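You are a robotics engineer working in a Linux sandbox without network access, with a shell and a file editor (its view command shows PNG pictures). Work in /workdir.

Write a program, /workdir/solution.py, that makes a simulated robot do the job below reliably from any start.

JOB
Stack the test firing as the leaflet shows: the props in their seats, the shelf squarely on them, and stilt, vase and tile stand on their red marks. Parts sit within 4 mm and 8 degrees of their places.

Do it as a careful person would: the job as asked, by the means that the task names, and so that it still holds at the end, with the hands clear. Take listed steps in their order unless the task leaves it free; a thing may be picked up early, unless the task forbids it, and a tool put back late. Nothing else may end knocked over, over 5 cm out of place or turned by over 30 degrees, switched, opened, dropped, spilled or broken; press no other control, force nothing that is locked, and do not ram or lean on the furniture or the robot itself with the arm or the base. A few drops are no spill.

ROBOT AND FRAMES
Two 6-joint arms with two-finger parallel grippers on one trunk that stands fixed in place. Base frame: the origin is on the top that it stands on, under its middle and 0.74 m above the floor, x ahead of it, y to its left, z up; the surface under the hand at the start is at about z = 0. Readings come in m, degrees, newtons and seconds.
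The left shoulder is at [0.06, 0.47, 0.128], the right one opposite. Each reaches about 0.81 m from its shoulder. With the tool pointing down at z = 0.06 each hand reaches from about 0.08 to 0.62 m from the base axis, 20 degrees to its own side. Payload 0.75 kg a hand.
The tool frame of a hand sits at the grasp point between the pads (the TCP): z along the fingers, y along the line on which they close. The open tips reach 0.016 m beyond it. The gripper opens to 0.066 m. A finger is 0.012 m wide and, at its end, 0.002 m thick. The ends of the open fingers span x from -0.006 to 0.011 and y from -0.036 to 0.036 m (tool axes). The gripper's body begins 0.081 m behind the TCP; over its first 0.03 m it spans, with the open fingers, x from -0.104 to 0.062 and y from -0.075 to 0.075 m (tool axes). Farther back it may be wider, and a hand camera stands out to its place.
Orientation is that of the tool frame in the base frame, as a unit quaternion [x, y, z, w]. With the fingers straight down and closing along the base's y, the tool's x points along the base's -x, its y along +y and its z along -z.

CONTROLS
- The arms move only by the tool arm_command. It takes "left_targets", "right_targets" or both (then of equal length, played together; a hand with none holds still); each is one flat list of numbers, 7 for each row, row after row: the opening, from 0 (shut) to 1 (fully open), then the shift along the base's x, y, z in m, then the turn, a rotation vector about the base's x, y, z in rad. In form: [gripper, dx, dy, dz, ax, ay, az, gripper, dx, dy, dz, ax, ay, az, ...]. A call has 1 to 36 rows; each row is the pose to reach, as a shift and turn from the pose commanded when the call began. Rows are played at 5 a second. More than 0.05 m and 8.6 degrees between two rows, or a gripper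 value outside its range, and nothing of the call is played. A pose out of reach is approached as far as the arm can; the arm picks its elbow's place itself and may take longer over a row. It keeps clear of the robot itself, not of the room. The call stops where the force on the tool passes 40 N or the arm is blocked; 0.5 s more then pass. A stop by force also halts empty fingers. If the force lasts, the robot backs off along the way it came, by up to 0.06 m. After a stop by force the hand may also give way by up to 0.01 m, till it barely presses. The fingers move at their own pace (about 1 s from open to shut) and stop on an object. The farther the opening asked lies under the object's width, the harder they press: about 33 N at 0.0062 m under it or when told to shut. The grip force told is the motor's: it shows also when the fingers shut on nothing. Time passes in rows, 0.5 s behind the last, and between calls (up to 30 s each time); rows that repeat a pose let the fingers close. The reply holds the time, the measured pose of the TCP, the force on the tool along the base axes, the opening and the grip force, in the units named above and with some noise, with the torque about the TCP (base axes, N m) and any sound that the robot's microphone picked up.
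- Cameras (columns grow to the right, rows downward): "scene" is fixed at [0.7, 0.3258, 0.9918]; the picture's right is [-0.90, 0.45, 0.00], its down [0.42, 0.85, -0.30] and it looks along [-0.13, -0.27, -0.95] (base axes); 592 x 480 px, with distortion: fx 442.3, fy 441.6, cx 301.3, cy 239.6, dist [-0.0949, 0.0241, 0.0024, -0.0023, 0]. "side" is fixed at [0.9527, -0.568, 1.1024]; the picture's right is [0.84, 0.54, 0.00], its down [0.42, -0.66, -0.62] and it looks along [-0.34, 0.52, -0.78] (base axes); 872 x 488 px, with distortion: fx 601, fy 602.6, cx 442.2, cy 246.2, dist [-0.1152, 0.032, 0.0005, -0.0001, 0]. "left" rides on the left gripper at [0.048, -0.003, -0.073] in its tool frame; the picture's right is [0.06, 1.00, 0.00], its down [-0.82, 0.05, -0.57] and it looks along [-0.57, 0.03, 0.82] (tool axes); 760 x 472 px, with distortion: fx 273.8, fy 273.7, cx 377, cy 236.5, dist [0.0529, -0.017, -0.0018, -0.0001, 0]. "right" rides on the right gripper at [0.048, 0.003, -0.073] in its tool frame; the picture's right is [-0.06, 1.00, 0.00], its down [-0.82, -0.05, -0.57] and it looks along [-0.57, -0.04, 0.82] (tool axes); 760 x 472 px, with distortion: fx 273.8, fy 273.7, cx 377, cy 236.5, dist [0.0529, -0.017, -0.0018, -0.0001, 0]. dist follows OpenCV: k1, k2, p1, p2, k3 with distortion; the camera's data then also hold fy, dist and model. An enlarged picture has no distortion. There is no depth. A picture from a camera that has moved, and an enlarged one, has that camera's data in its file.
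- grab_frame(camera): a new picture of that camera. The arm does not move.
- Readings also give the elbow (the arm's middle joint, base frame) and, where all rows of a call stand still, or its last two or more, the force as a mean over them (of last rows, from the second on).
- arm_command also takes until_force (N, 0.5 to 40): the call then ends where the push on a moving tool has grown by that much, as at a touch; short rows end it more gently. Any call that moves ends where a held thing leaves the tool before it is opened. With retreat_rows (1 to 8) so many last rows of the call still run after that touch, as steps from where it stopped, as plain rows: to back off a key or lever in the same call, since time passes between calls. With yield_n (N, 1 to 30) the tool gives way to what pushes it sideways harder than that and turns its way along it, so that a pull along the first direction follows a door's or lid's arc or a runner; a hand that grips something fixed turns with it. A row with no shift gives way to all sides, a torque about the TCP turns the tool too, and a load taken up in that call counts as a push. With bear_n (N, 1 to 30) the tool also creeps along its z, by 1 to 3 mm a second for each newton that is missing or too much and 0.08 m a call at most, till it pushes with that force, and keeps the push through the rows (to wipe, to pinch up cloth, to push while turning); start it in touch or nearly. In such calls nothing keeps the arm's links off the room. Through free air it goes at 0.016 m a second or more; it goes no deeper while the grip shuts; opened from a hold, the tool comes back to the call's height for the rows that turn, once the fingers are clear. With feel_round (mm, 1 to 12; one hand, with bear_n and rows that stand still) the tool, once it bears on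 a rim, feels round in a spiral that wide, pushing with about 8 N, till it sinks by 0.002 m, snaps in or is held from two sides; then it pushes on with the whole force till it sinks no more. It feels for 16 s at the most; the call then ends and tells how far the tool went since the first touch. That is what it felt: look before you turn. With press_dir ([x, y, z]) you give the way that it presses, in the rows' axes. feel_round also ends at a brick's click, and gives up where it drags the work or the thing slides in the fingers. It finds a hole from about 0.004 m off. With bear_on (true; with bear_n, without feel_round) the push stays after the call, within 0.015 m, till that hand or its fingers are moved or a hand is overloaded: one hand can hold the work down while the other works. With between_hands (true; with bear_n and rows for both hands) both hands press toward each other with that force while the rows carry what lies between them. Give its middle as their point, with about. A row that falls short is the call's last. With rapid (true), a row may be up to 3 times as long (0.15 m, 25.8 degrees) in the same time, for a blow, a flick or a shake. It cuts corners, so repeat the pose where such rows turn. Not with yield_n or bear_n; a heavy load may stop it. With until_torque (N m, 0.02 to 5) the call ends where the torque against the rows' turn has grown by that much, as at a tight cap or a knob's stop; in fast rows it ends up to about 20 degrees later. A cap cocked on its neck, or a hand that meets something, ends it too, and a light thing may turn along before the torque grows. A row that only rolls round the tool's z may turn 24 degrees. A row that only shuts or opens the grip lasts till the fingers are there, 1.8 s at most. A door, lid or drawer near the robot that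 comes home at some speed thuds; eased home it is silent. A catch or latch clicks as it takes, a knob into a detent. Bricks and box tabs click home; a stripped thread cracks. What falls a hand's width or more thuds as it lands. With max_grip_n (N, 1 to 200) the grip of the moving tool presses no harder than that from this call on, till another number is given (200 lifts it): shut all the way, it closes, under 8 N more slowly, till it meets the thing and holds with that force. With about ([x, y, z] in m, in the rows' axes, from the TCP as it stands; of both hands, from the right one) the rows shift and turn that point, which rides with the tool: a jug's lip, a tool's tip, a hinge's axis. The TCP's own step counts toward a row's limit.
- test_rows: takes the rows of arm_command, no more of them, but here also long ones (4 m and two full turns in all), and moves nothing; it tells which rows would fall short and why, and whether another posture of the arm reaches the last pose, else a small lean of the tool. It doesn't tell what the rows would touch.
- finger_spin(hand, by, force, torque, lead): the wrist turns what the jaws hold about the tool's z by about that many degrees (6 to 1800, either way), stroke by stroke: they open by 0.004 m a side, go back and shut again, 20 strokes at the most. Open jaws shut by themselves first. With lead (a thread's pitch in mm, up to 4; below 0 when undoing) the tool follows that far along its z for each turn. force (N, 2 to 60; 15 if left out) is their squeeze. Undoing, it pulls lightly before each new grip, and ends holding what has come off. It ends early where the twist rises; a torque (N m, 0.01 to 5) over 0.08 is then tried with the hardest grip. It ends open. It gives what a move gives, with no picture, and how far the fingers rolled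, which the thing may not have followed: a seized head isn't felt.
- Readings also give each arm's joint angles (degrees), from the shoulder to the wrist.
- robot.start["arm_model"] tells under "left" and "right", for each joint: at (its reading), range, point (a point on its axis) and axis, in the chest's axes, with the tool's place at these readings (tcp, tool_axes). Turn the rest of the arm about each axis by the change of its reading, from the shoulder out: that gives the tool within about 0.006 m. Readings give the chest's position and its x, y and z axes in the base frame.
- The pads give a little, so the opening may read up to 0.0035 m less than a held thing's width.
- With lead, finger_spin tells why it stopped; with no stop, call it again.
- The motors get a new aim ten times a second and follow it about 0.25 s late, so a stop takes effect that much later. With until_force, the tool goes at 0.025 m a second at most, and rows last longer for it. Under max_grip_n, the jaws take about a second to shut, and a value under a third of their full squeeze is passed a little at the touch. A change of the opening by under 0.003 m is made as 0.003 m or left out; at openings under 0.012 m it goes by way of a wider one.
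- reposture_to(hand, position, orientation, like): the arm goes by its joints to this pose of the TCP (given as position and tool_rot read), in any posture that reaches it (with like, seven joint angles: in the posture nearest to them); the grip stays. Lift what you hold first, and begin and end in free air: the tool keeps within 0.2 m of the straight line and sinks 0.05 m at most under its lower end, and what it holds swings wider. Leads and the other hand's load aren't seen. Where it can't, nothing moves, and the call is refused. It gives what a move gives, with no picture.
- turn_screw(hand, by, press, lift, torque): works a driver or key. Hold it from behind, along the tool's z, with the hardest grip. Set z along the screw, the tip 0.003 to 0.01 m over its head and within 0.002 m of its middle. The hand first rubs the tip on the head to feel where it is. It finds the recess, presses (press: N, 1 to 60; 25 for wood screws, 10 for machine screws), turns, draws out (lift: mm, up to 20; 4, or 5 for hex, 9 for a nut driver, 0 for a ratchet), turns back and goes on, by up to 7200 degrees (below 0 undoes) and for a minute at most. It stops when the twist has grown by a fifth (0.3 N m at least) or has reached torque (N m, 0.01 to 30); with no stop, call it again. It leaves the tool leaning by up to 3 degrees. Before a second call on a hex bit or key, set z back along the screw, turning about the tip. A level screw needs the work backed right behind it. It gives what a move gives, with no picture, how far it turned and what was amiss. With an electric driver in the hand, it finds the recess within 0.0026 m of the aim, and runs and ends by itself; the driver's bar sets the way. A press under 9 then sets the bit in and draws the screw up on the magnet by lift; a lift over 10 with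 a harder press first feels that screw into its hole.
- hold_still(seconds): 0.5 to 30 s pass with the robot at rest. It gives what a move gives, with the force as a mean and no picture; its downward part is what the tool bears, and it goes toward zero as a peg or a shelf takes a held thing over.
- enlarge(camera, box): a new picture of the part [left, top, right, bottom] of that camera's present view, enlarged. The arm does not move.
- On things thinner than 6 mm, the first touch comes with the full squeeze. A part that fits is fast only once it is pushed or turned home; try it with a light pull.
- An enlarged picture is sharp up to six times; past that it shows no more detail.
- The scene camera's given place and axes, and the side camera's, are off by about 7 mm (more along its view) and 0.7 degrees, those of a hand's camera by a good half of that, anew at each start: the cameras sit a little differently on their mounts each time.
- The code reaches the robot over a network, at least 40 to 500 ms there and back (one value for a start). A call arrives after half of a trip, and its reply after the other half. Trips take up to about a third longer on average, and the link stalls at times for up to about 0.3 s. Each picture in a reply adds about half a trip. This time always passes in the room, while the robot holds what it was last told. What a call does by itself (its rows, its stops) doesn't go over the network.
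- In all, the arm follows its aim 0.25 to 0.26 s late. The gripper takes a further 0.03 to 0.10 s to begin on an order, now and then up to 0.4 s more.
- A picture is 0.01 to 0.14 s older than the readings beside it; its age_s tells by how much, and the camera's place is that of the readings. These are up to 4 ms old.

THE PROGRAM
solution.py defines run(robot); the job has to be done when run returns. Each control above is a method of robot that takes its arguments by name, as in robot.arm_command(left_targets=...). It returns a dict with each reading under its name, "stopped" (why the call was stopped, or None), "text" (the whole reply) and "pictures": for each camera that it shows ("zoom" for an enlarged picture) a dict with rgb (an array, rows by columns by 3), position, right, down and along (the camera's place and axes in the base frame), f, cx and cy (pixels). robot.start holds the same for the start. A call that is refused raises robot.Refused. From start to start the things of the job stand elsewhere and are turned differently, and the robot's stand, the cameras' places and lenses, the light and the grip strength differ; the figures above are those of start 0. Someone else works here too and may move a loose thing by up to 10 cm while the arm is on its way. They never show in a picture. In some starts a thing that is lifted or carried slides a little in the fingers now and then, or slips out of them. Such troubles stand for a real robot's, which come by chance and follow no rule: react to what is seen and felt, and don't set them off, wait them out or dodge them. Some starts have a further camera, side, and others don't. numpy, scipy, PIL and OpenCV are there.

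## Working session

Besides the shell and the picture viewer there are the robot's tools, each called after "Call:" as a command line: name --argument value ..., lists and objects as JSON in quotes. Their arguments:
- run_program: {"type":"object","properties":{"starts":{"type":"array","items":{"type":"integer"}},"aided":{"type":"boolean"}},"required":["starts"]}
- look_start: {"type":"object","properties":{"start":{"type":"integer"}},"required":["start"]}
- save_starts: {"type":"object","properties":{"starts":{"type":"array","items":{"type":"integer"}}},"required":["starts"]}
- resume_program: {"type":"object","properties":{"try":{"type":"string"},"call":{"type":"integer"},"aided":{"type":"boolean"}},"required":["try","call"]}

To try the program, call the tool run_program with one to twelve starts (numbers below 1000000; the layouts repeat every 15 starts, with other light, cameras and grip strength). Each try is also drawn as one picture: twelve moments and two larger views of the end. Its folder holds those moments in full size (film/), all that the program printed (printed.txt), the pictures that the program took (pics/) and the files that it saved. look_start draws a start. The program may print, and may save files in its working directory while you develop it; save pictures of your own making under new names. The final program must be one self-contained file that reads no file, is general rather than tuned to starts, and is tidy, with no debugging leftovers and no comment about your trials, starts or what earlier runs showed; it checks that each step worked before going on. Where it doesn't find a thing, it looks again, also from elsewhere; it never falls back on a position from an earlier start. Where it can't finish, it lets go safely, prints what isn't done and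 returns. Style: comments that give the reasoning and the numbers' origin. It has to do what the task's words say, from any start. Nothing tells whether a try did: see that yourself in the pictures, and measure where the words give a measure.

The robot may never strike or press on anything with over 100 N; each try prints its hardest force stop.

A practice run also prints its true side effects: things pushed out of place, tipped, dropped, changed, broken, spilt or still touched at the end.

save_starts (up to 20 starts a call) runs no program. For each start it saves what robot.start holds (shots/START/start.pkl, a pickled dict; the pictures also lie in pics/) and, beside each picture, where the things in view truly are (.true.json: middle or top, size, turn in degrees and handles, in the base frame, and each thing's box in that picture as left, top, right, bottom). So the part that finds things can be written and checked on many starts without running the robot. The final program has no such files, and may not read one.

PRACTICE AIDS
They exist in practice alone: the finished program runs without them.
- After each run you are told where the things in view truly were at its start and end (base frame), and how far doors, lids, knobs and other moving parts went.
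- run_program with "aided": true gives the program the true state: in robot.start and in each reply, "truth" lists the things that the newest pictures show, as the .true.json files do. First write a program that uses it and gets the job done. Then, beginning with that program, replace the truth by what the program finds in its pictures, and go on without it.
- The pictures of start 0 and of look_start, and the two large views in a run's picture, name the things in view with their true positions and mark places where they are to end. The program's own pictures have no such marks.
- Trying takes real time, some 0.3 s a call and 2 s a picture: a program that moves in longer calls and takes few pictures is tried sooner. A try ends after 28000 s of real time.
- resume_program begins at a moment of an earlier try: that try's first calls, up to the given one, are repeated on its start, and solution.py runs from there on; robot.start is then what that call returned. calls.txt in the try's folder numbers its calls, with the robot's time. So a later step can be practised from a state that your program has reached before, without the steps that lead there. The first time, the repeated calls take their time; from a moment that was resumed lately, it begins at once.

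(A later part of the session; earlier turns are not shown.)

```bash
cd /workdir; wc -l src/*.py dev/*.py; cat src/a_head.py src/b_shapes.py
```

```text
   102 src/a_head.py
   262 src/b_shapes.py
   266 src/c_vision.py
   142 src/d_arm.py
   203 src/e_hand.py
    97 src/f_plan.py
    15 src/g_scene.py
   116 src/h_job.py
     2 dev/aid.py
    77 dev/base.py
    50 dev/calib.py
    74 dev/calibf.py
    27 dev/e1.py
    29 dev/e2.py
    24 dev/e3.py
    38 dev/e4.py
    21 dev/e5.py
    34 dev/e6.py
    28 dev/e7.py
    28 dev/e8.py
    27 dev/e9.py
    32 dev/ld.py
    10 dev/show.py
    23 dev/t1.py
    21 dev/t10.py
    18 dev/t11.py
    21 dev/t12.py
    10 dev/t13.py
    10 dev/t14.py
    28 dev/t2.py
     9 dev/t3.py
    10 dev/t4.py
    16 dev/t5.py
    28 dev/t6.py
     4 dev/t7.py
    17 dev/t8.py
    10 dev/t9.py
    57 dev/trace.py
    14 dev/truth.py
    23 dev/util.py
    20 dev/vis.py
  2043 total
"""Stack the test firing as its leaflet shows.

The leaflet's order is: stilt on the slab's red ring, bowl on the stilt, three
props in their seats, shelf on the props, vase on the shelf's red ring, stand on
its red oblong, and the two tiles in the stand.

The arms are soft and their readings are off by degrees, while seats and slots
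leave about a millimetre. So every move is steered by the hand's own camera,
which sees fingers, part and target in one picture.
"""
import collections
import functools
import itertools

import cv2
import numpy as np
from scipy.linalg import block_diag
from scipy.spatial.transform import Rotation

MM = 1e-3
DEG = np.pi / 180
UP = np.array([0.0, 0.0, 1.0])


class Trouble(Exception):
    """A step did not go as planned, and the robot has to look again."""


# ---------------------------------------------------------------------------
# Poses are 4 x 4 matrices, in metres. A step is a shift and a rotation vector.
# ---------------------------------------------------------------------------
def pose(p=(0, 0, 0), R=None):
    T = np.eye(4)
    T[:3, 3] = p
    if R is not None:
        T[:3, :3] = R
    return T


def inv(T):
    return pose(-T[:3, :3].T @ T[:3, 3], T[:3, :3].T)


def apply(T, points):
    return np.asarray(points) @ T[:3, :3].T + T[:3, 3]


def turn(rotvec):
    return Rotation.from_rotvec(rotvec).as_matrix()


def rot_y(a):
    c, s = np.cos(a), np.sin(a)
    return np.array([[c, 0, s], [0, 1, 0], [-s, 0, c]])


def rot_z(a):
    c, s = np.cos(a), np.sin(a)
    return np.array([[c, -s, 0], [s, c, 0], [0, 0, 1]])


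def nudged(T, step):
    """T shifted by step[:3] and turned about its own origin by step[3:]."""
    return pose(T[:3, 3] + step[:3], turn(step[3:]) @ T[:3, :3])


def step_between(A, B):
    """The step that nudges A onto B."""
    spin = Rotation.from_matrix(B[:3, :3] @ A[:3, :3].T).as_rotvec()
    return np.r_[B[:3, 3] - A[:3, 3], spin]


def shifted(T, shift):
    return pose(T[:3, 3] + shift, T[:3, :3])


def spun(T, angle):
    """T turned about the vertical through its origin."""
    return pose(T[:3, 3], rot_z(angle) @ T[:3, :3])


def yaw_of(T):
    return np.arctan2(T[1, 0] - T[0, 1], T[0, 0] + T[1, 1])


def lean_of(T):
    return np.arccos(np.clip(T[2, 2], -1, 1))


def wrap(a, period=2 * np.pi):
    return (a + period / 2) % period - period / 2


def norm(v):
    return np.linalg.norm(v, axis=-1)


def doubt(across, up, lean, yaw):
    """Standard deviations of a step, from mm and degrees."""
    return np.array([across * MM] * 2 + [up * MM] + [lean * DEG] * 2 + [yaw * DEG])


# ---------------------------------------------------------------------------
# Shapes. Sizes are in mm, measured in enlarged pictures of the parts. Each
# shape has its origin in the middle of its foot.
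# ---------------------------------------------------------------------------
# Typical RGB of each surface. Only the way the colour changes across an edge
# is used, so the light and a camera's colour cast matter little.
PAINTS = dict(
    table=(205, 170, 120), board=(108, 82, 63), wood=(190, 155, 100),
    slab=(222, 205, 162), slab_side=(165, 148, 115), band=(55, 48, 42),
    seat=(175, 155, 118), red=(135, 58, 36), wash=(228, 218, 200),
    clay=(210, 165, 112), clay_side=(178, 128, 80), hole=(60, 42, 28),
    stilt=(222, 210, 188), stilt_side=(175, 160, 135), pink=(205, 105, 110),
    pink_inside=(115, 48, 58), yellow=(205, 165, 35), brick=(175, 78, 44),
    slot=(60, 22, 13), green=(95, 155, 95), blue=(85, 110, 180),
    paper=(205, 198, 185), black=(25, 22, 20), room=(140, 130, 115))
PAINT_NAMES = list(PAINTS)
MARK_WIDTH = 1.6 * MM


def circle(r, x=0, y=0, n=32):
    a = np.arange(n) * 2 * np.pi / n
    return np.c_[x + r * np.cos(a), y + r * np.sin(a)]


def oblong(half_x, half_y, x=0, y=0, cut=0):
    """An anticlockwise outline, with its corners cut off if asked."""
    if cut:
        half = [(half_x, half_y - cut), (half_x - cut, half_y),
                (cut - half_x, half_y), (-half_x, half_y - cut)]
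    else:
        half = [(half_x, half_y), (-half_x, half_y)]
    return np.r_[np.array(half), -np.array(half)] + (x, y)


def at_height(outline, z):
    return np.c_[outline, np.full(len(outline), z)]


class Shape:
    """Painted triangles and red lines to see it by, and solids to keep clear of.

    `period` is the turn about the vertical after which it looks the same; a
    round shape has 0.
    """

    def __init__(self, period=360):
        self.period = period * DEG
        self.points, self.faces, self.paints, self.lifts = [], [], [], []
        self.marks, self.solids = np.zeros((0, 2, 3)), np.zeros((0, 7))

    def _add(self, points, faces, paints, lift=0.0):
        self.faces += list(np.add(faces, len(self.points)))
        self.points += list(points * MM)
        self.paints += [PAINT_NAMES.index(paint) for paint in paints]
        self.lifts += [lift] * len(faces)
        return self

    def loft(self, rings, paints):
        """A body through (outline, z) rings. Paints run from the foot to the top,
        and a body that closes on itself has no top."""
        n = len(rings[0][0])
        fan = np.array([(0, i, i + 1) for i in range(1, n - 1)])
        band = np.array([face for i in range(n) for j in [(i + 1) % n]
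                         for face in ((i, j, j + n), (i, j + n, i + n))])
        parts = [(band + k * n, paints[k]) for k in range(len(rings) - 1)]
        if len(paints) == len(rings):
            parts += [(fan[:, ::-1], paints[0]), (fan + (len(rings) - 1) * n, paints[-1])]
        return self._add(np.vstack([at_height(*ring) for ring in rings]),
                         np.vstack([faces for faces, _ in parts]),
                         [paint for faces, paint in parts for _ in faces])

    def lathe(self, profile, paints, x=0, y=0, n=32):
        return self.loft([(circle(r, x, y, n), z) for r, z in profile], paints)

    def block(self, half_x, half_y, low, high, side, top, x=0, y=0):
        outline = oblong(half_x, half_y, x, y)
        self.solid(low, high, half_x, half_y, x=x, y=y)
        return self.loft([(outline, low), (outline, high)], [side, top])

    def opening(self, outline, z, paint):
        """A recess, drawn as a dark patch that shows through the top face."""
        fan = [(0, i, i + 1) for i in range(1, len(outline) - 1)]
        return self._add(at_height(outline, z), fan, [paint] * len(fan), lift=4.5 * MM)

    def mark(self, outline, z):
        line = at_height(outline, z) * MM
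        self.marks = np.r_[self.marks, np.stack([line, np.roll(line, -1, 0)], 1)]
        return self

    def solid(self, low, high, half_x=0, half_y=0, r=0, x=0, y=0):
        """An upright box grown sideways by r; without the box, a cylinder."""
        row = np.array([[x, y, (low + high) / 2, half_x, half_y, (high - low) / 2, r]])
        self.solids = np.r_[self.solids, row * MM]
        return self

    def done(self):
        self.points, self.faces = np.array(self.points), np.array(self.faces)
        self.paints, self.lifts = np.array(self.paints), np.array(self.lifts)
        a, b, c = self.points[self.faces].transpose(1, 0, 2)
        self.normals = np.cross(b - a, c - a)
        sides = {}
        for k, face in enumerate(self.faces.tolist()):
            for i, j in zip(face, face[1:] + face[:1]):
                sides.setdefault((min(i, j), max(i, j)), []).append(k)
        self.edges = np.array(list(sides))
        self.sides = np.array([(s[0], s[-1]) for s in sides.values()])
        self.low, self.high = self.points.min(0), self.points.max(0)
        self.middle = (self.low + self.high) / 2
        self.radius = norm(self.points - self.middle).max()
        return self

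    def skin(self):
        """Points some 7 mm apart all over the surface, the corners among them."""
        points = [self.points]
        for corners in self.points[self.faces]:
            n = int(norm(corners - np.roll(corners, 1, 0)).max() / (5 * MM)) + 1
            i, j = np.triu_indices(n + 1)
            points.append(np.c_[i, j - i, n - j] / n @ corners)
        points = np.vstack(points)
        return points[np.unique(np.round(points / (7 * MM)), axis=0, return_index=True)[1]]


def board_shape():
    shape = Shape().block(140, 340, 0, 12, "table", "board")
    shape.block(12.7, 50, 12, 26, "wood", "wood", x=-85, y=-180)  # the tiles' rack
    for y in (183, 287):  # the shelf's rests
        shape.block(48, 8, 12, 42, "wood", "wood", x=-55, y=y)
    return shape.done()


def slab_shape():
    outline = oblong(80.2, 100.1, cut=15)
    shape = Shape().loft([(outline, z) for z in (0, 5, 17.7, 30)],
                         ["slab_side", "band", "slab_side", "slab"])
    for x, y, _ in SEATS:
        shape.opening(circle(13.5, x, y), 30, "seat")
    return shape.mark(circle(24, *STILT_MARK[:2], n=48), 30).solid(0, 30, 62, 82, 18).done()


def shelf_shape():
    outline = oblong(62, 82)
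    shape = Shape().loft([(outline, 0), (outline, 10)], ["clay", "wash"]).solid(0, 10, 13, 12)
    for side in (-1, 1):
        shape.opening(oblong(12.9, 12.9, 0, 25 * side, cut=1.5), 10, "hole")
        shape.solid(0, 10, 24.5, 82, x=37.5 * side).solid(0, 10, 13, 22, y=60 * side)
    shape.mark(circle(21, *VASE_MARK[:2], n=48), 10)
    return shape.mark(oblong(15, 40, *STAND_MARK[:2]), 10).done()


def stilt_shape():
    shape = Shape(120).lathe([(21, 0), (21, 9.3), (12, 9.3), (12, 0), (21, 0)],
                             ["stilt_side", "stilt", "stilt_side", "stilt_side"])
    for x, y in -circle(16, n=3):
        shape.lathe([(3.3, 9.3), (1.4, 14)], ["stilt_side", "stilt"], x, y, n=12)
    return shape.solid(0, 9.3, r=21.3).solid(9.3, 14, r=18).done()


def stand_shape():
    shape = Shape(180).block(12.9, 37, 0, 18, "brick", "brick")
    for x, y, _ in SLOTS.values():
        shape.opening(oblong(3.95, 13.4, x, y), 17.3, "slot")
    return shape.done()


def tile_shape(glaze):
    outline = oblong(3.5, 13)
    shape = Shape(180).loft([(outline, z) for z in (0, 20.7, 50)], ["clay_side", glaze, glaze])
    return shape.solid(0, 50, 3.5, 13).done()


def finger_shape(side):
    """In tool axes, from the inner edge of the tip. The wedge has a bulge at its root."""
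    sections = [(-81, -24, 19, 8, 27), (-58, -24, 26, 7.3, 27), (-44, -23, 25.5, 6, 27),
                (-39, -21.7, 18.8, 5.4, 26.5), (16, -1.8, 8.2, -0.1, 1.55)]
    rings = [(oblong((x1 - x0) / 2, (y1 - y0) / 2, (x1 + x0) / 2, side * (y1 + y0) / 2), z)
             for z, x0, x1, y0, y1 in sections]
    return Shape().loft(rings, ["black"] * 5).done()


# Where each part's foot belongs on the thing that bears it, as the leaflet shows.
STILT_MARK, BOWL_REST = (18, 0, 30), (0, 0, 14)
SEATS = [(-47, 0, 26), (42, -62, 26), (42, 62, 26)]
SHELF_REST = (0, 0, 90)
VASE_MARK, STAND_MARK = (-37, 0, 10), (40, 0, 10)
SLOTS = {"blue tile": (0, -18, 5), "green tile": (0, 18, 5)}
RACK_SLOTS = [(-85, -210, 17), (-85, -150, 17)]

SHAPES = {
    "table": Shape().block(365, 700, -20, 0, "table", "table", x=265).done(),
    "board": board_shape(),
    "slab": slab_shape(),
    "shelf": shelf_shape(),
    "stilt": stilt_shape(),
    "stand": stand_shape(),
    "blue tile": tile_shape("blue"),
    "green tile": tile_shape("green"),
    "prop": Shape(0).lathe([(11.4, 0), (12.5, 1.1), (12.5, 62.9), (11.4, 64)],
                           ["clay_side", "clay_side", "clay", "clay"])
                    .opening(circle(5, n=20), 64, "hole").solid(0, 64, r=12.8).done(),
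    "bowl": Shape(0).lathe([(22.9, 0), (26, 4.2), (28.1, 13.7), (28.3, 25), (28.5, 36),
                            (25, 36), (25, 13), (18, 4)], ["pink"] * 5 + ["pink_inside"] * 3)
                    .solid(0, 36, r=28.5).done(),
    "vase": Shape(0).lathe([(17.6, 0), (23.9, 8.3), (26.3, 21.6), (23.4, 37.6), (12.2, 54.6),
                            (11, 62.9), (14, 70)], ["yellow"] * 7)
                    .opening(circle(9, n=20), 70, "hole")
                    .solid(0, 38, r=26.3).solid(38, 48, r=22).solid(48, 70, r=15).done(),
    # The leaflet's sheet, in axes along its slant, from the middle of its foot edge.
    "leaflet": Shape().block(151.5, 210, -2, 0, "paper", "paper", x=-151.5).done(),
}
FINGERS = {side: finger_shape(side) for side in (-1, 1)}
LEAFLET_SLANT = rot_y(61 * DEG)


class Thing:
    """A shape at a pose. Its doubt holds it near that pose in a fit; None fixes it."""

    def __init__(self, name, T, doubt=None, shape=None, rides=False):
        self.name, self.T, self.doubt, self.rides = name, T, doubt, rides
        self.shape = shape or SHAPES[name]
        # Of the last look: its edge points in view, and the share of them that matched.
        self.points, self.share = 0, 0.0

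    @property
    def in_sight(self):
        return self.points >= 20 and self.share >= 0.45

    @property
    def p(self):
        return self.T[:3, 3]

    @property
    def middle(self):
        return apply(self.T, self.shape.middle)

    def moved_to(self, T):
        return Thing(self.name, T, self.doubt, self.shape, self.rides)

    def distances(self, points):
        """How far each point lies outside the solids (below 0 inside)."""
        solids = self.shape.solids[:, None]
        beyond = np.abs(apply(inv(self.T), points) - solids[..., :3]) - solids[..., 3:6]
        x, y, z = beyond.transpose(2, 0, 1)
        aside = box_distance(x, y) - solids[..., 6]
        return box_distance(aside, z).min(0)


def box_distance(a, b):
    """The distance from a corner, given how far a point lies beyond its two sides."""
    return np.hypot(np.maximum(a, 0), np.maximum(b, 0)) + np.minimum(np.maximum(a, b), 0)


def clearance(points, radii, things, enough=30 * MM):
    """The least gap between some balls and the things, up to `enough`."""
    radii = np.broadcast_to(radii, len(points))
    for thing in things:
        near = norm(points - thing.middle) - radii < thing.shape.radius + max(enough, 0)
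        if near.any():
            enough = min(enough, (thing.distances(points[near]) - radii[near]).min())
    return enough
```

```bash
cd /workdir; cat src/c_vision.py src/d_arm.py
```

```text
# ---------------------------------------------------------------------------
# Seeing: the shapes' edges are drawn into a picture, the real edges are sought
# beside them, and camera and things are moved till the two agree.
# ---------------------------------------------------------------------------
# Brightness, red against green and yellow against blue. The two hues count
# double, since shade changes them less than it changes brightness.
OPPONENT = np.array([[0.33, 0.34, 0.33], [1.2, -1.2, 0], [0.6, 0.6, -1.2]], np.float32)
PAINT_HUES = np.array(list(PAINTS.values())) @ OPPONENT.T
WIDEST_SHIFT = 48


class Picture:
    """A picture with its lens. Camera axes: x right, y down, z along."""

    def __init__(self, data):
        self.rgb = data["rgb"]
        self.size = np.array(self.rgb.shape[1::-1])
        self.f = np.array([data["f"], data.get("fy", data["f"])])
        self.centre = np.array([data["cx"], data["cy"]])
        self.dist = np.array(data.get("dist", np.zeros(5)), float)
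        axes = np.c_[data["right"], data["down"], data["along"]]
        self.told = pose(data["position"], Rotation.from_matrix(axes).as_matrix())
        self.hues = cv2.GaussianBlur(self.rgb.astype(np.float32) @ OPPONENT.T, (0, 0), 0.7)
        self._slopes = {}

    def pixels(self, points):
        depth = np.maximum(points[..., 2], 1e-4)
        x, y = points[..., 0] / depth, points[..., 1] / depth
        k1, k2, p1, p2, _ = self.dist
        r2 = np.minimum(x * x + y * y, 3.0)  # the lens model ends at the corners
        gain = 1 + k1 * r2 + k2 * r2 * r2
        bent = np.stack([x * gain + 2 * p1 * x * y + p2 * (r2 + 2 * x * x),
                         y * gain + p1 * (r2 + 2 * y * y) + 2 * p2 * x * y], -1)
        return bent * self.f + self.centre

    def rays(self, pixels):
        rays = np.c_[(pixels - self.centre) / self.f, np.ones(len(pixels))]
        for _ in range(6):
            rays[:, :2] += (pixels - self.pixels(rays)) / self.f
        return rays

    def holds(self, pixels, margin=0):
        return ((pixels >= margin) & (pixels <= self.size - 1 - margin)).all(-1)

    def slopes(self, shrink):
        """The hues' slopes across and down a shrunk copy, with a border all round."""
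        if shrink not in self._slopes:
            small = cv2.GaussianBlur(self.hues, (0, 0), 0.7 * shrink)[::shrink, ::shrink]
            slopes = np.dstack([cv2.Sobel(small, -1, 1, 0), cv2.Sobel(small, -1, 0, 1)]) / 8
            slopes /= norm(slopes)[..., None] + 6  # so that no one strong edge decides
            self._slopes[shrink] = np.pad(slopes, [(WIDEST_SHIFT,) * 2] * 2 + [(0, 0)])
        return self._slopes[shrink]


def cast(things, camera, rays):
    """Depth, thing and paint that each ray meets first; -1 stands for the room."""
    depth = np.full(len(rays), np.inf)
    owner, paint = np.full(len(rays), -1), np.full(len(rays), -1)
    units = rays / norm(rays)[:, None]
    for k, thing in enumerate(things):
        shape, T = thing.shape, inv(camera) @ thing.T
        near = np.flatnonzero(norm(np.cross(units, apply(T, shape.middle))) < shape.radius)
        if not len(near):
            continue
        corners = apply(T, shape.points)[shape.faces]
        front = np.flatnonzero(np.linalg.det(corners) < -1e-13)
        if not len(front):
            continue
        # A ray meets a triangle where it is a positive mix of the corners.
        unmix = np.linalg.inv(corners[front]).transpose(2, 1, 0).astype(np.float32)
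        mix = rays[near].astype(np.float32) @ unmix
        with np.errstate(divide="ignore"):
            reach = np.where(mix.min(0) >= 0, 1 / mix.sum(0), np.inf)
        face = (reach - shape.lifts[front].astype(np.float32)).argmin(1)
        reach = reach[np.arange(len(near)), face]
        wins = reach < depth[near]
        depth[near[wins]], owner[near[wins]] = reach[wins], k
        paint[near[wins]] = shape.paints[front[face[wins]]]
    return depth, owner, paint


class Edges:
    """Points along the visible edges of the watched things in one picture."""

    def __init__(self, picture, camera, things, watched, spacing=5.0):
        self.picture, self.things = picture, things
        rows = [self._sample(things.index(thing), camera, spacing) for thing in watched]
        self.owner, self.local, self.along, self.is_mark = map(np.concatenate, zip(*rows))
        points, pixels, normals = self.place(camera)
        aside = [picture.rays(pixels + side * normals) for side in (-2, 2)]
        found = cast(things, camera, np.vstack([points / points[:, 2:], *aside]))
        depth, owner, paint = (a.reshape(3, -1) for a in found)
        hidden = depth[0] < points[:, 2] - 3 * MM
        hidden |= ((owner != self.owner) & (depth < points[:, 2] - 6 * MM)).any(0)
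        before = np.where(self.is_mark, PAINT_NAMES.index("red"), paint[1])
        self.change = PAINT_HUES[paint[2]] - PAINT_HUES[before]
        # Against the room, or between like colours, either side may be the brighter.
        self.unsure = (paint[1:] < 0).any(0) | (norm(self.change) < 45)
        keep = ~hidden & (norm(self.change) > 15)
        for name in ("owner", "local", "along", "is_mark", "change", "unsure"):
            setattr(self, name, getattr(self, name)[keep])

    def _sample(self, k, camera, spacing):
        shape, T = self.things[k].shape, inv(camera) @ self.things[k].T
        front = ((inv(T)[:3, 3] - shape.points[shape.faces[:, 0]]) * shape.normals).sum(1) > 0
        a, b = shape.sides.T
        shows = (front[a] != front[b]) | (
            front[a] & ((a == b) | (shape.paints[a] != shape.paints[b])))
        lines = np.r_[shape.points[shape.edges[shows]], shape.marks]
        # Short pieces keep the spacing even along lines that run toward the lens.
        count = np.ceil(norm(lines[:, 1] - lines[:, 0]) / (4 * MM) + 1e-6).astype(int)
        line = np.repeat(np.arange(len(lines)), count)
        nth = np.arange(len(line)) - np.repeat(np.cumsum(count) - count, count)
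        piece = (lines[line, 1] - lines[line, 0]) / count[line, None]
        start = lines[line, 0] + piece * nth[:, None]
        ends = apply(T, np.stack([start, start + piece], 1))
        pixels = self.picture.pixels(ends)
        seen = (ends[..., 2] > 0.02).all(1) & self.picture.holds(pixels, 6).any(1)
        run = np.r_[0, np.cumsum(norm(pixels[:, 1] - pixels[:, 0]) * seen)]
        stops = np.arange(spacing / 2, run[-1], spacing)
        i = np.searchsorted(run, stops, "right") - 1
        local = start[i] + piece[i] * ((stops - run[i]) / (run[i + 1] - run[i]))[:, None]
        inside = self.picture.holds(self.picture.pixels(apply(T, local)), 6)
        i, local = i[inside], local[inside]
        return np.full(len(i), k), local, piece[i] / norm(piece[i])[:, None], line[i] >= shows.sum()

    def place(self, camera):
        """The points in the camera's axes, their pixels and the edges' normals."""
        T = (inv(camera) @ np.array([thing.T for thing in self.things]))[self.owner]
        points = np.einsum("nij,nj->ni", T[:, :3, :3], self.local) + T[:, :3, 3]
        ahead = points + np.einsum("nij,nj->ni", T[:, :3, :3], self.along) * 1e-4
        pixels = self.picture.pixels(points)
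        tangents = self.picture.pixels(ahead) - pixels
        tangents /= norm(tangents)[:, None] + 1e-12
        return points, pixels, tangents[:, ::-1] * (1, -1)

    def search(self, camera, reach):
        """Find the real edge within `reach` pixels of each point."""
        points, pixels, normals = self.place(camera)
        if not len(points):
            self.found, self.weight = pixels, np.zeros(0)
            return
        offsets = np.arange(-reach - 0.5, reach + 0.6, 0.5)
        tangents = normals[:, ::-1] * (-1, 1)

        def slope(offset):
            line = pixels[:, None] + offset[..., None] * normals[:, None]
            total = 0
            for sign, t in itertools.product((-1, 1), (-1.5, 0, 1.5)):
                at = line + 0.75 * sign * normals[:, None] + t * tangents[:, None]
                total = total + sign * cv2.remap(self.picture.hues, at.astype(np.float32), None,
                                                 cv2.INTER_LINEAR, borderMode=cv2.BORDER_REPLICATE)
            return total / 4.5

        # A red line is two opposite edges, one line's width apart.
        half = np.maximum(0.4 * MARK_WIDTH * self.picture.f[0] / points[:, 2], 1.0) * self.is_mark
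        step = slope(offsets + half[:, None])
        if self.is_mark.any():
            step[self.is_mark] = (step - slope(offsets - half[:, None]))[self.is_mark] / 2
        size = norm(step) + 1e-6
        agree = (step * self.change[:, None]).sum(2) / size / norm(self.change)[:, None]
        score = size * np.clip(1.5 * agree, 0.8 * self.unsure[:, None], 1)
        left, mid, right = score[:, :-2], score[:, 1:-1], score[:, 2:]
        peaks = np.where((mid > left) & (mid >= right), mid, 0)
        best = (np.sqrt(peaks) * np.exp(-0.5 * (offsets[1:-1] / reach) ** 2)).argmax(1)
        left, mid, right, peak = (a[np.arange(len(best)), best] for a in (left, mid, right, peaks))
        fine = np.clip(0.5 * (right - left) / np.maximum(2 * mid - left - right, 1e-6), -1, 1)
        self.found = pixels + (offsets[1:-1][best] + 0.5 * fine)[:, None] * normals
        # Grain gives slopes of about 2 a pixel, a clear edge 10 or more.
        self.weight = np.clip((peak - 2.5) / 7.5, 0, 1)

    def misses(self, camera):
        _, pixels, normals = self.place(camera)
        return ((self.found - pixels) * normals).sum(1)

    def best_shifts(self, camera, reach, shrink, count=1):
        """(score, shift in pixels) where all points together best lie on edges."""
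        _, pixels, normals = self.place(camera)
        use = ~self.is_mark & self.picture.holds(pixels, shrink)
        if use.sum() < 8:
            return []
        unit = self.change / norm(self.change)[:, None]
        expected = (normals[:, :, None] * unit[:, None]).reshape(-1, 6).astype(np.float32)
        slopes, r = self.picture.slopes(shrink), min(int(reach / shrink), WIDEST_SHIFT)
        at = np.rint(pixels[use] / shrink).astype(int) + WIDEST_SHIFT
        score = sum(slopes[v - r:v + r + 1, u - r:u + r + 1] @ e
                    for e, (u, v) in zip(expected[use], at)) / use.sum()
        v, u = np.nonzero(score >= cv2.dilate(score, np.ones((5, 5))))
        return [(score[v[k], u[k]], np.array([u[k] - r, v[k] - r]) * float(shrink))
                for k in np.argsort(-score[v, u])[:count]]


class Fit:
    """Camera and watched things, moved till their edges match the picture.

    The things themselves stay as they are. `seen` has a copy of each at its new
    pose, with its number of edge points and the share that found an edge.
    """

    def __init__(self, picture, camera, camera_cov, things, watched, reaches, first=None):
        self.picture, self.camera = picture, camera if first is None else first
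        self.seen = {thing: thing.moved_to(thing.T) for thing in things}
        self._ride(camera)
        twins, watched = list(self.seen.values()), [self.seen[thing] for thing in watched]
        free = [twin for twin in watched if twin.doubt is not None]
        # A round thing shows no turn, so it keeps the one it has.
        spreads = [t.doubt * (1, 1, 1, 1, 1, 1 if t.shape.period else 1e-3) for t in free]
        stiffness = block_diag(np.linalg.inv(camera_cov), *(np.diag(s ** -2) for s in spreads))
        moved = np.r_[step_between(camera, self.camera), np.zeros(6 * len(free))]
        for n, reach in enumerate(reaches):
            if n % 2 == 0:
                self.edges = Edges(picture, self.camera, twins, watched)
            self.edges.search(self.camera, reach)
            for _ in range(3):
                J, miss = self._slopes(twins, free)
                # Far misses are other edges. Neighbouring points err together, so
                # each counts as 1.5 pixels of noise.
                weight = self.edges.weight / (1 + (miss / (0.35 * reach)) ** 2) ** 2 / 1.5 ** 2
                H = stiffness + J.T @ (J * weight[:, None])
                step = np.linalg.solve(H, J.T @ (miss * weight) - stiffness @ moved)
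                moved += step
                for twin, part in zip(free, step[6:].reshape(-1, 6)):
                    twin.T = nudged(twin.T, part)
                before, self.camera = self.camera, nudged(self.camera, step[:6])
                self._ride(before)
        self.camera_cov = np.linalg.inv(H)[:6, :6]
        good = (np.abs(self.edges.misses(self.camera)) < 1.3) & (self.edges.weight > 0.1)
        for k, twin in enumerate(twins):
            twin.points = int((self.edges.owner == k).sum())
            twin.share = good[self.edges.owner == k].sum() / max(twin.points, 1)
        self.share = good.sum() / max(len(good), 1)

    def _ride(self, before):
        for twin in self.seen.values():
            if twin.rides:
                twin.T = self.camera @ inv(before) @ twin.T

    def _slopes(self, twins, free):
        """How each point's miss changes with the steps of camera and things."""
        camera, owner = self.camera, self.edges.owner
        points, pixels, normals = self.edges.place(camera)
        pull = np.c_[normals, -(normals * points[:, :2]).sum(1) / points[:, 2]]
        pull = (pull * self.picture.f[0] / points[:, 2:]) @ camera[:3, :3].T
        world = apply(camera, points)

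        def about(T, mine):
            return np.c_[pull, np.cross(world - T[:3, 3], pull)] * mine[:, None]

        stays = np.array([not twin.rides for twin in twins])[owner]
        columns = [-about(camera, stays)] + [about(t.T, owner == twins.index(t)) for t in free]
        return np.hstack(columns), ((self.edges.found - pixels) * normals).sum(1)


def swung(picture, camera, shift):
    """The camera, turned so that what it sees moves by so many pixels."""
    return camera @ pose(R=turn([shift[1] / picture.f[1], -shift[0] / picture.f[0], 0]))


def slid(picture, camera, thing, shift):
    """The thing's pose, moved level so that it shows so many pixels aside."""
    pixel = picture.pixels(apply(inv(camera), thing.middle)) + shift
    ray = camera[:3, :3] @ picture.rays(pixel[None])[0]
    way = camera[:3, 3] - thing.middle
    return shifted(thing.T, way - ray * way[2] / ray[2])


# ---------------------------------------------------------------------------
# The arms. Link sizes and ranges are those of robot.start["arm_model"].
# ---------------------------------------------------------------------------
UPPER_ARM, FOREARM, HAND_LENGTH = np.hypot(0.3, 0.06), 0.3, 0.1998
ELBOW_BEND = np.arctan2(0.06, 0.3)
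FULL_REACH = UPPER_ARM + FOREARM
FULL_OPENING = 66 * MM
# The wrist keeps some 20 degrees off its straight posture, where it would flip.
JOINT_LOW = np.array([-170, -100, 4, -130, 18, -168]) * DEG
JOINT_HIGH = np.array([170, 68, 170, 130, 122, 168]) * DEG
# Half the width of each joint's friction band, measured by slow reversals.
FRICTION = np.array([0.32, 0.68, 0.43, 0.09, 0.07, 0.23]) * DEG
# How far a joint ends from where this model expects it.
SCATTER = np.array([0.1, 0.15, 0.2, 0.15, 0.2, 0.17]) * DEG
# Sag of each joint for a metre of level lever to the elbow, wrist and hand.
SAG = np.array([[0, 0, 0], [0.8, 0.6, 1.0], [0, 0.6, 1.0],
                [0, 0, 5], [0, 0, 4], [0, 0, 0]]) * DEG
HAND_WEIGHT_AT = np.array([-0.015, 0, -0.1])


class Arm:
    """Moves one arm so that its readings, not its aims, follow a path."""

    def __init__(self, robot, name):
        self.robot, self.name = robot, name
        self.side = 1 if name == "right" else -1
        self.shoulder = np.add(robot.start["chest position"],
                               robot.start["arm_model"][name]["point"][1])
        self.read(robot.start)
        self.opening = 1.0
        # For each joint: the sag beyond the model, and the friction band.
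        self.give = np.c_[np.zeros(6), FRICTION]
        self.give_cov = np.array([np.diag([(0.2 * DEG) ** 2, (0.15 * f) ** 2]) for f in FRICTION])
        self.aimed = self.forward(self.resting_aim(self.q))

    def frames(self, q):
        """The tool's pose, and each joint's place and axis."""
        waist = rot_z(self.side * q[0])
        fore = waist @ rot_y(q[1] + q[2])
        rolled = fore @ rot_z(self.side * q[3])
        R = rolled @ rot_y(q[4]) @ rot_z(self.side * q[5])
        elbow = self.shoulder + UPPER_ARM * waist @ rot_y(q[1] + ELBOW_BEND)[:, 2]
        wrist = elbow + FOREARM * fore[:, 2]
        places = np.array([self.shoulder, self.shoulder, elbow, wrist, wrist, wrist])
        axes = np.array([self.side * UP, waist[:, 1], waist[:, 1],
                         self.side * fore[:, 2], rolled[:, 1], self.side * R[:, 2]])
        return pose(wrist + HAND_LENGTH * R[:, 2], R), places, axes

    def forward(self, q):
        return self.frames(q)[0]

    def to_wrist(self, T):
        return T[:3, 3] - HAND_LENGTH * T[:3, 2] - self.shoulder

    def inverse(self, T):
        """The joints, elbow up, that come nearest to a pose."""
        x, y, z = self.to_wrist(T)
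        span = min(np.sqrt(x * x + y * y + z * z), FULL_REACH - 1e-6)
        lift = np.arccos((UPPER_ARM ** 2 + span ** 2 - FOREARM ** 2) / (2 * UPPER_ARM * span))
        fold = np.arccos((span ** 2 - UPPER_ARM ** 2 - FOREARM ** 2) / (2 * UPPER_ARM * FOREARM))
        waist, upper = np.arctan2(y, x), np.arctan2(np.hypot(x, y), z) - lift
        M = (rot_z(waist) @ rot_y(upper + fold)).T @ T[:3, :3]
        return np.array([self.side * waist, upper - ELBOW_BEND, fold + ELBOW_BEND,
                         self.side * np.arctan2(M[1, 2], M[0, 2]), np.arccos(M[2, 2]),
                         self.side * np.arctan2(M[2, 1], -M[2, 0])])

    def read(self, reply):
        R = Rotation.from_quat(reply[self.name + "_tool_rot"]).as_matrix()
        self.told = pose(reply[self.name + "_position"], R)
        self.q = self.inverse(self.told)
        self.width = reply[self.name + "_grip_width"]

    def sag(self, q):
        T, places, axes = self.frames(q)
        weights = np.array([places[2], places[3], apply(T, HAND_WEIGHT_AT)])
        moments = np.cross(weights - places[:, None], -UP)
        return ((moments * axes[:, None]).sum(2) * SAG).sum(1)

    def resting_aim(self, q):
        """The aim that holds the joints at q with no strain on their friction."""
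        return q - self.sag(q) - self.give[:, 0]

    def play(self, aims):
        """Send tool poses as rows: 36 a call, each under 50 mm and 8.6 degrees."""
        steps = [(a, step_between(a, b)) for a, b in zip([self.aimed, *aims], aims)]
        aims = [nudged(a, step * (k + 1) / n) for a, step in steps
                for n in [int(max(norm(step[:3]) / (48 * MM), norm(step[3:]) / (8.4 * DEG))) + 1]
                for k in range(n)]
        for first in range(0, len(aims), 36):
            batch = aims[first:first + 36]
            rows = [[self.opening, *step_between(self.aimed, T)] for T in batch]
            reply = self.robot.arm_command(**{self.name + "_targets": np.ravel(rows).tolist()})
            self.read(reply)
            self.aimed = batch[-1]
            if reply["stopped"]:
                self.aimed = self.forward(self.resting_aim(self.q))
                self.give_cov[:, 0, 0] += (0.5 * DEG) ** 2
                raise Trouble(f"the {self.name} arm stopped: {reply['stopped']}")

    def follow(self, path, free=True):
        """Follow joint readings, one a row. `free` says that nothing is touched.

        A joint moves only once its aim leads by the friction band, so the lead
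        is added while it moves and taken off at the end, which stops its creep.
        """
        travel = np.abs(path[-1] - self.q).max()
        lead, last, aims = np.zeros(6), self.q, []
        for q in path:
            lead, last = np.clip(lead + (q - last) / (0.05 * DEG), -1, 1), q
            aims.append(self.forward(self.resting_aim(q) + lead * self.give[:, 1]))
        self.play(aims + [aims[-1]] * 2 + [self.forward(self.resting_aim(path[-1]))])
        # The miss at the end tells sag and friction, by a Kalman step for each joint.
        self.give_cov[:, 0, 0] += (0.015 * DEG + 0.002 * travel) ** 2
        for j in np.flatnonzero((np.abs(lead) > 0.9) & free):
            row = np.array([1, -lead[j]])
            gain = self.give_cov[j] @ row / (row @ self.give_cov[j] @ row + SCATTER[j] ** 2)
            self.give[j] += gain * (self.q[j] - path[-1][j])
            self.give_cov[j] -= np.outer(gain, row @ self.give_cov[j])

    def set_fingers(self, width):
        """Open or shut to a width; five rows are the second that this takes."""
        self.opening = float(np.clip(width / FULL_OPENING, 0, 1))
        self.play([self.aimed] * 5)

    def settle_aim(self):
        """Make the aim known exactly: rows only ever tell its change."""
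        self.aimed = self.forward(self.resting_aim(self.q))
        self.read(self.robot.reposture_to(
            hand=self.name, position=self.aimed[:3, 3].tolist(),
            orientation=Rotation.from_matrix(self.aimed[:3, :3]).as_quat().tolist()))


def eased(count):
    """Fractions of a move, row by row, that start and end gently."""
    return (1 - np.cos(np.pi * np.arange(1, count + 1) / count)) / 2


def hand_axes(heading, tilt):
    """Fingers closing level, tilted from straight down to point along heading."""
    return rot_z(heading) @ rot_y(np.pi - tilt)
```

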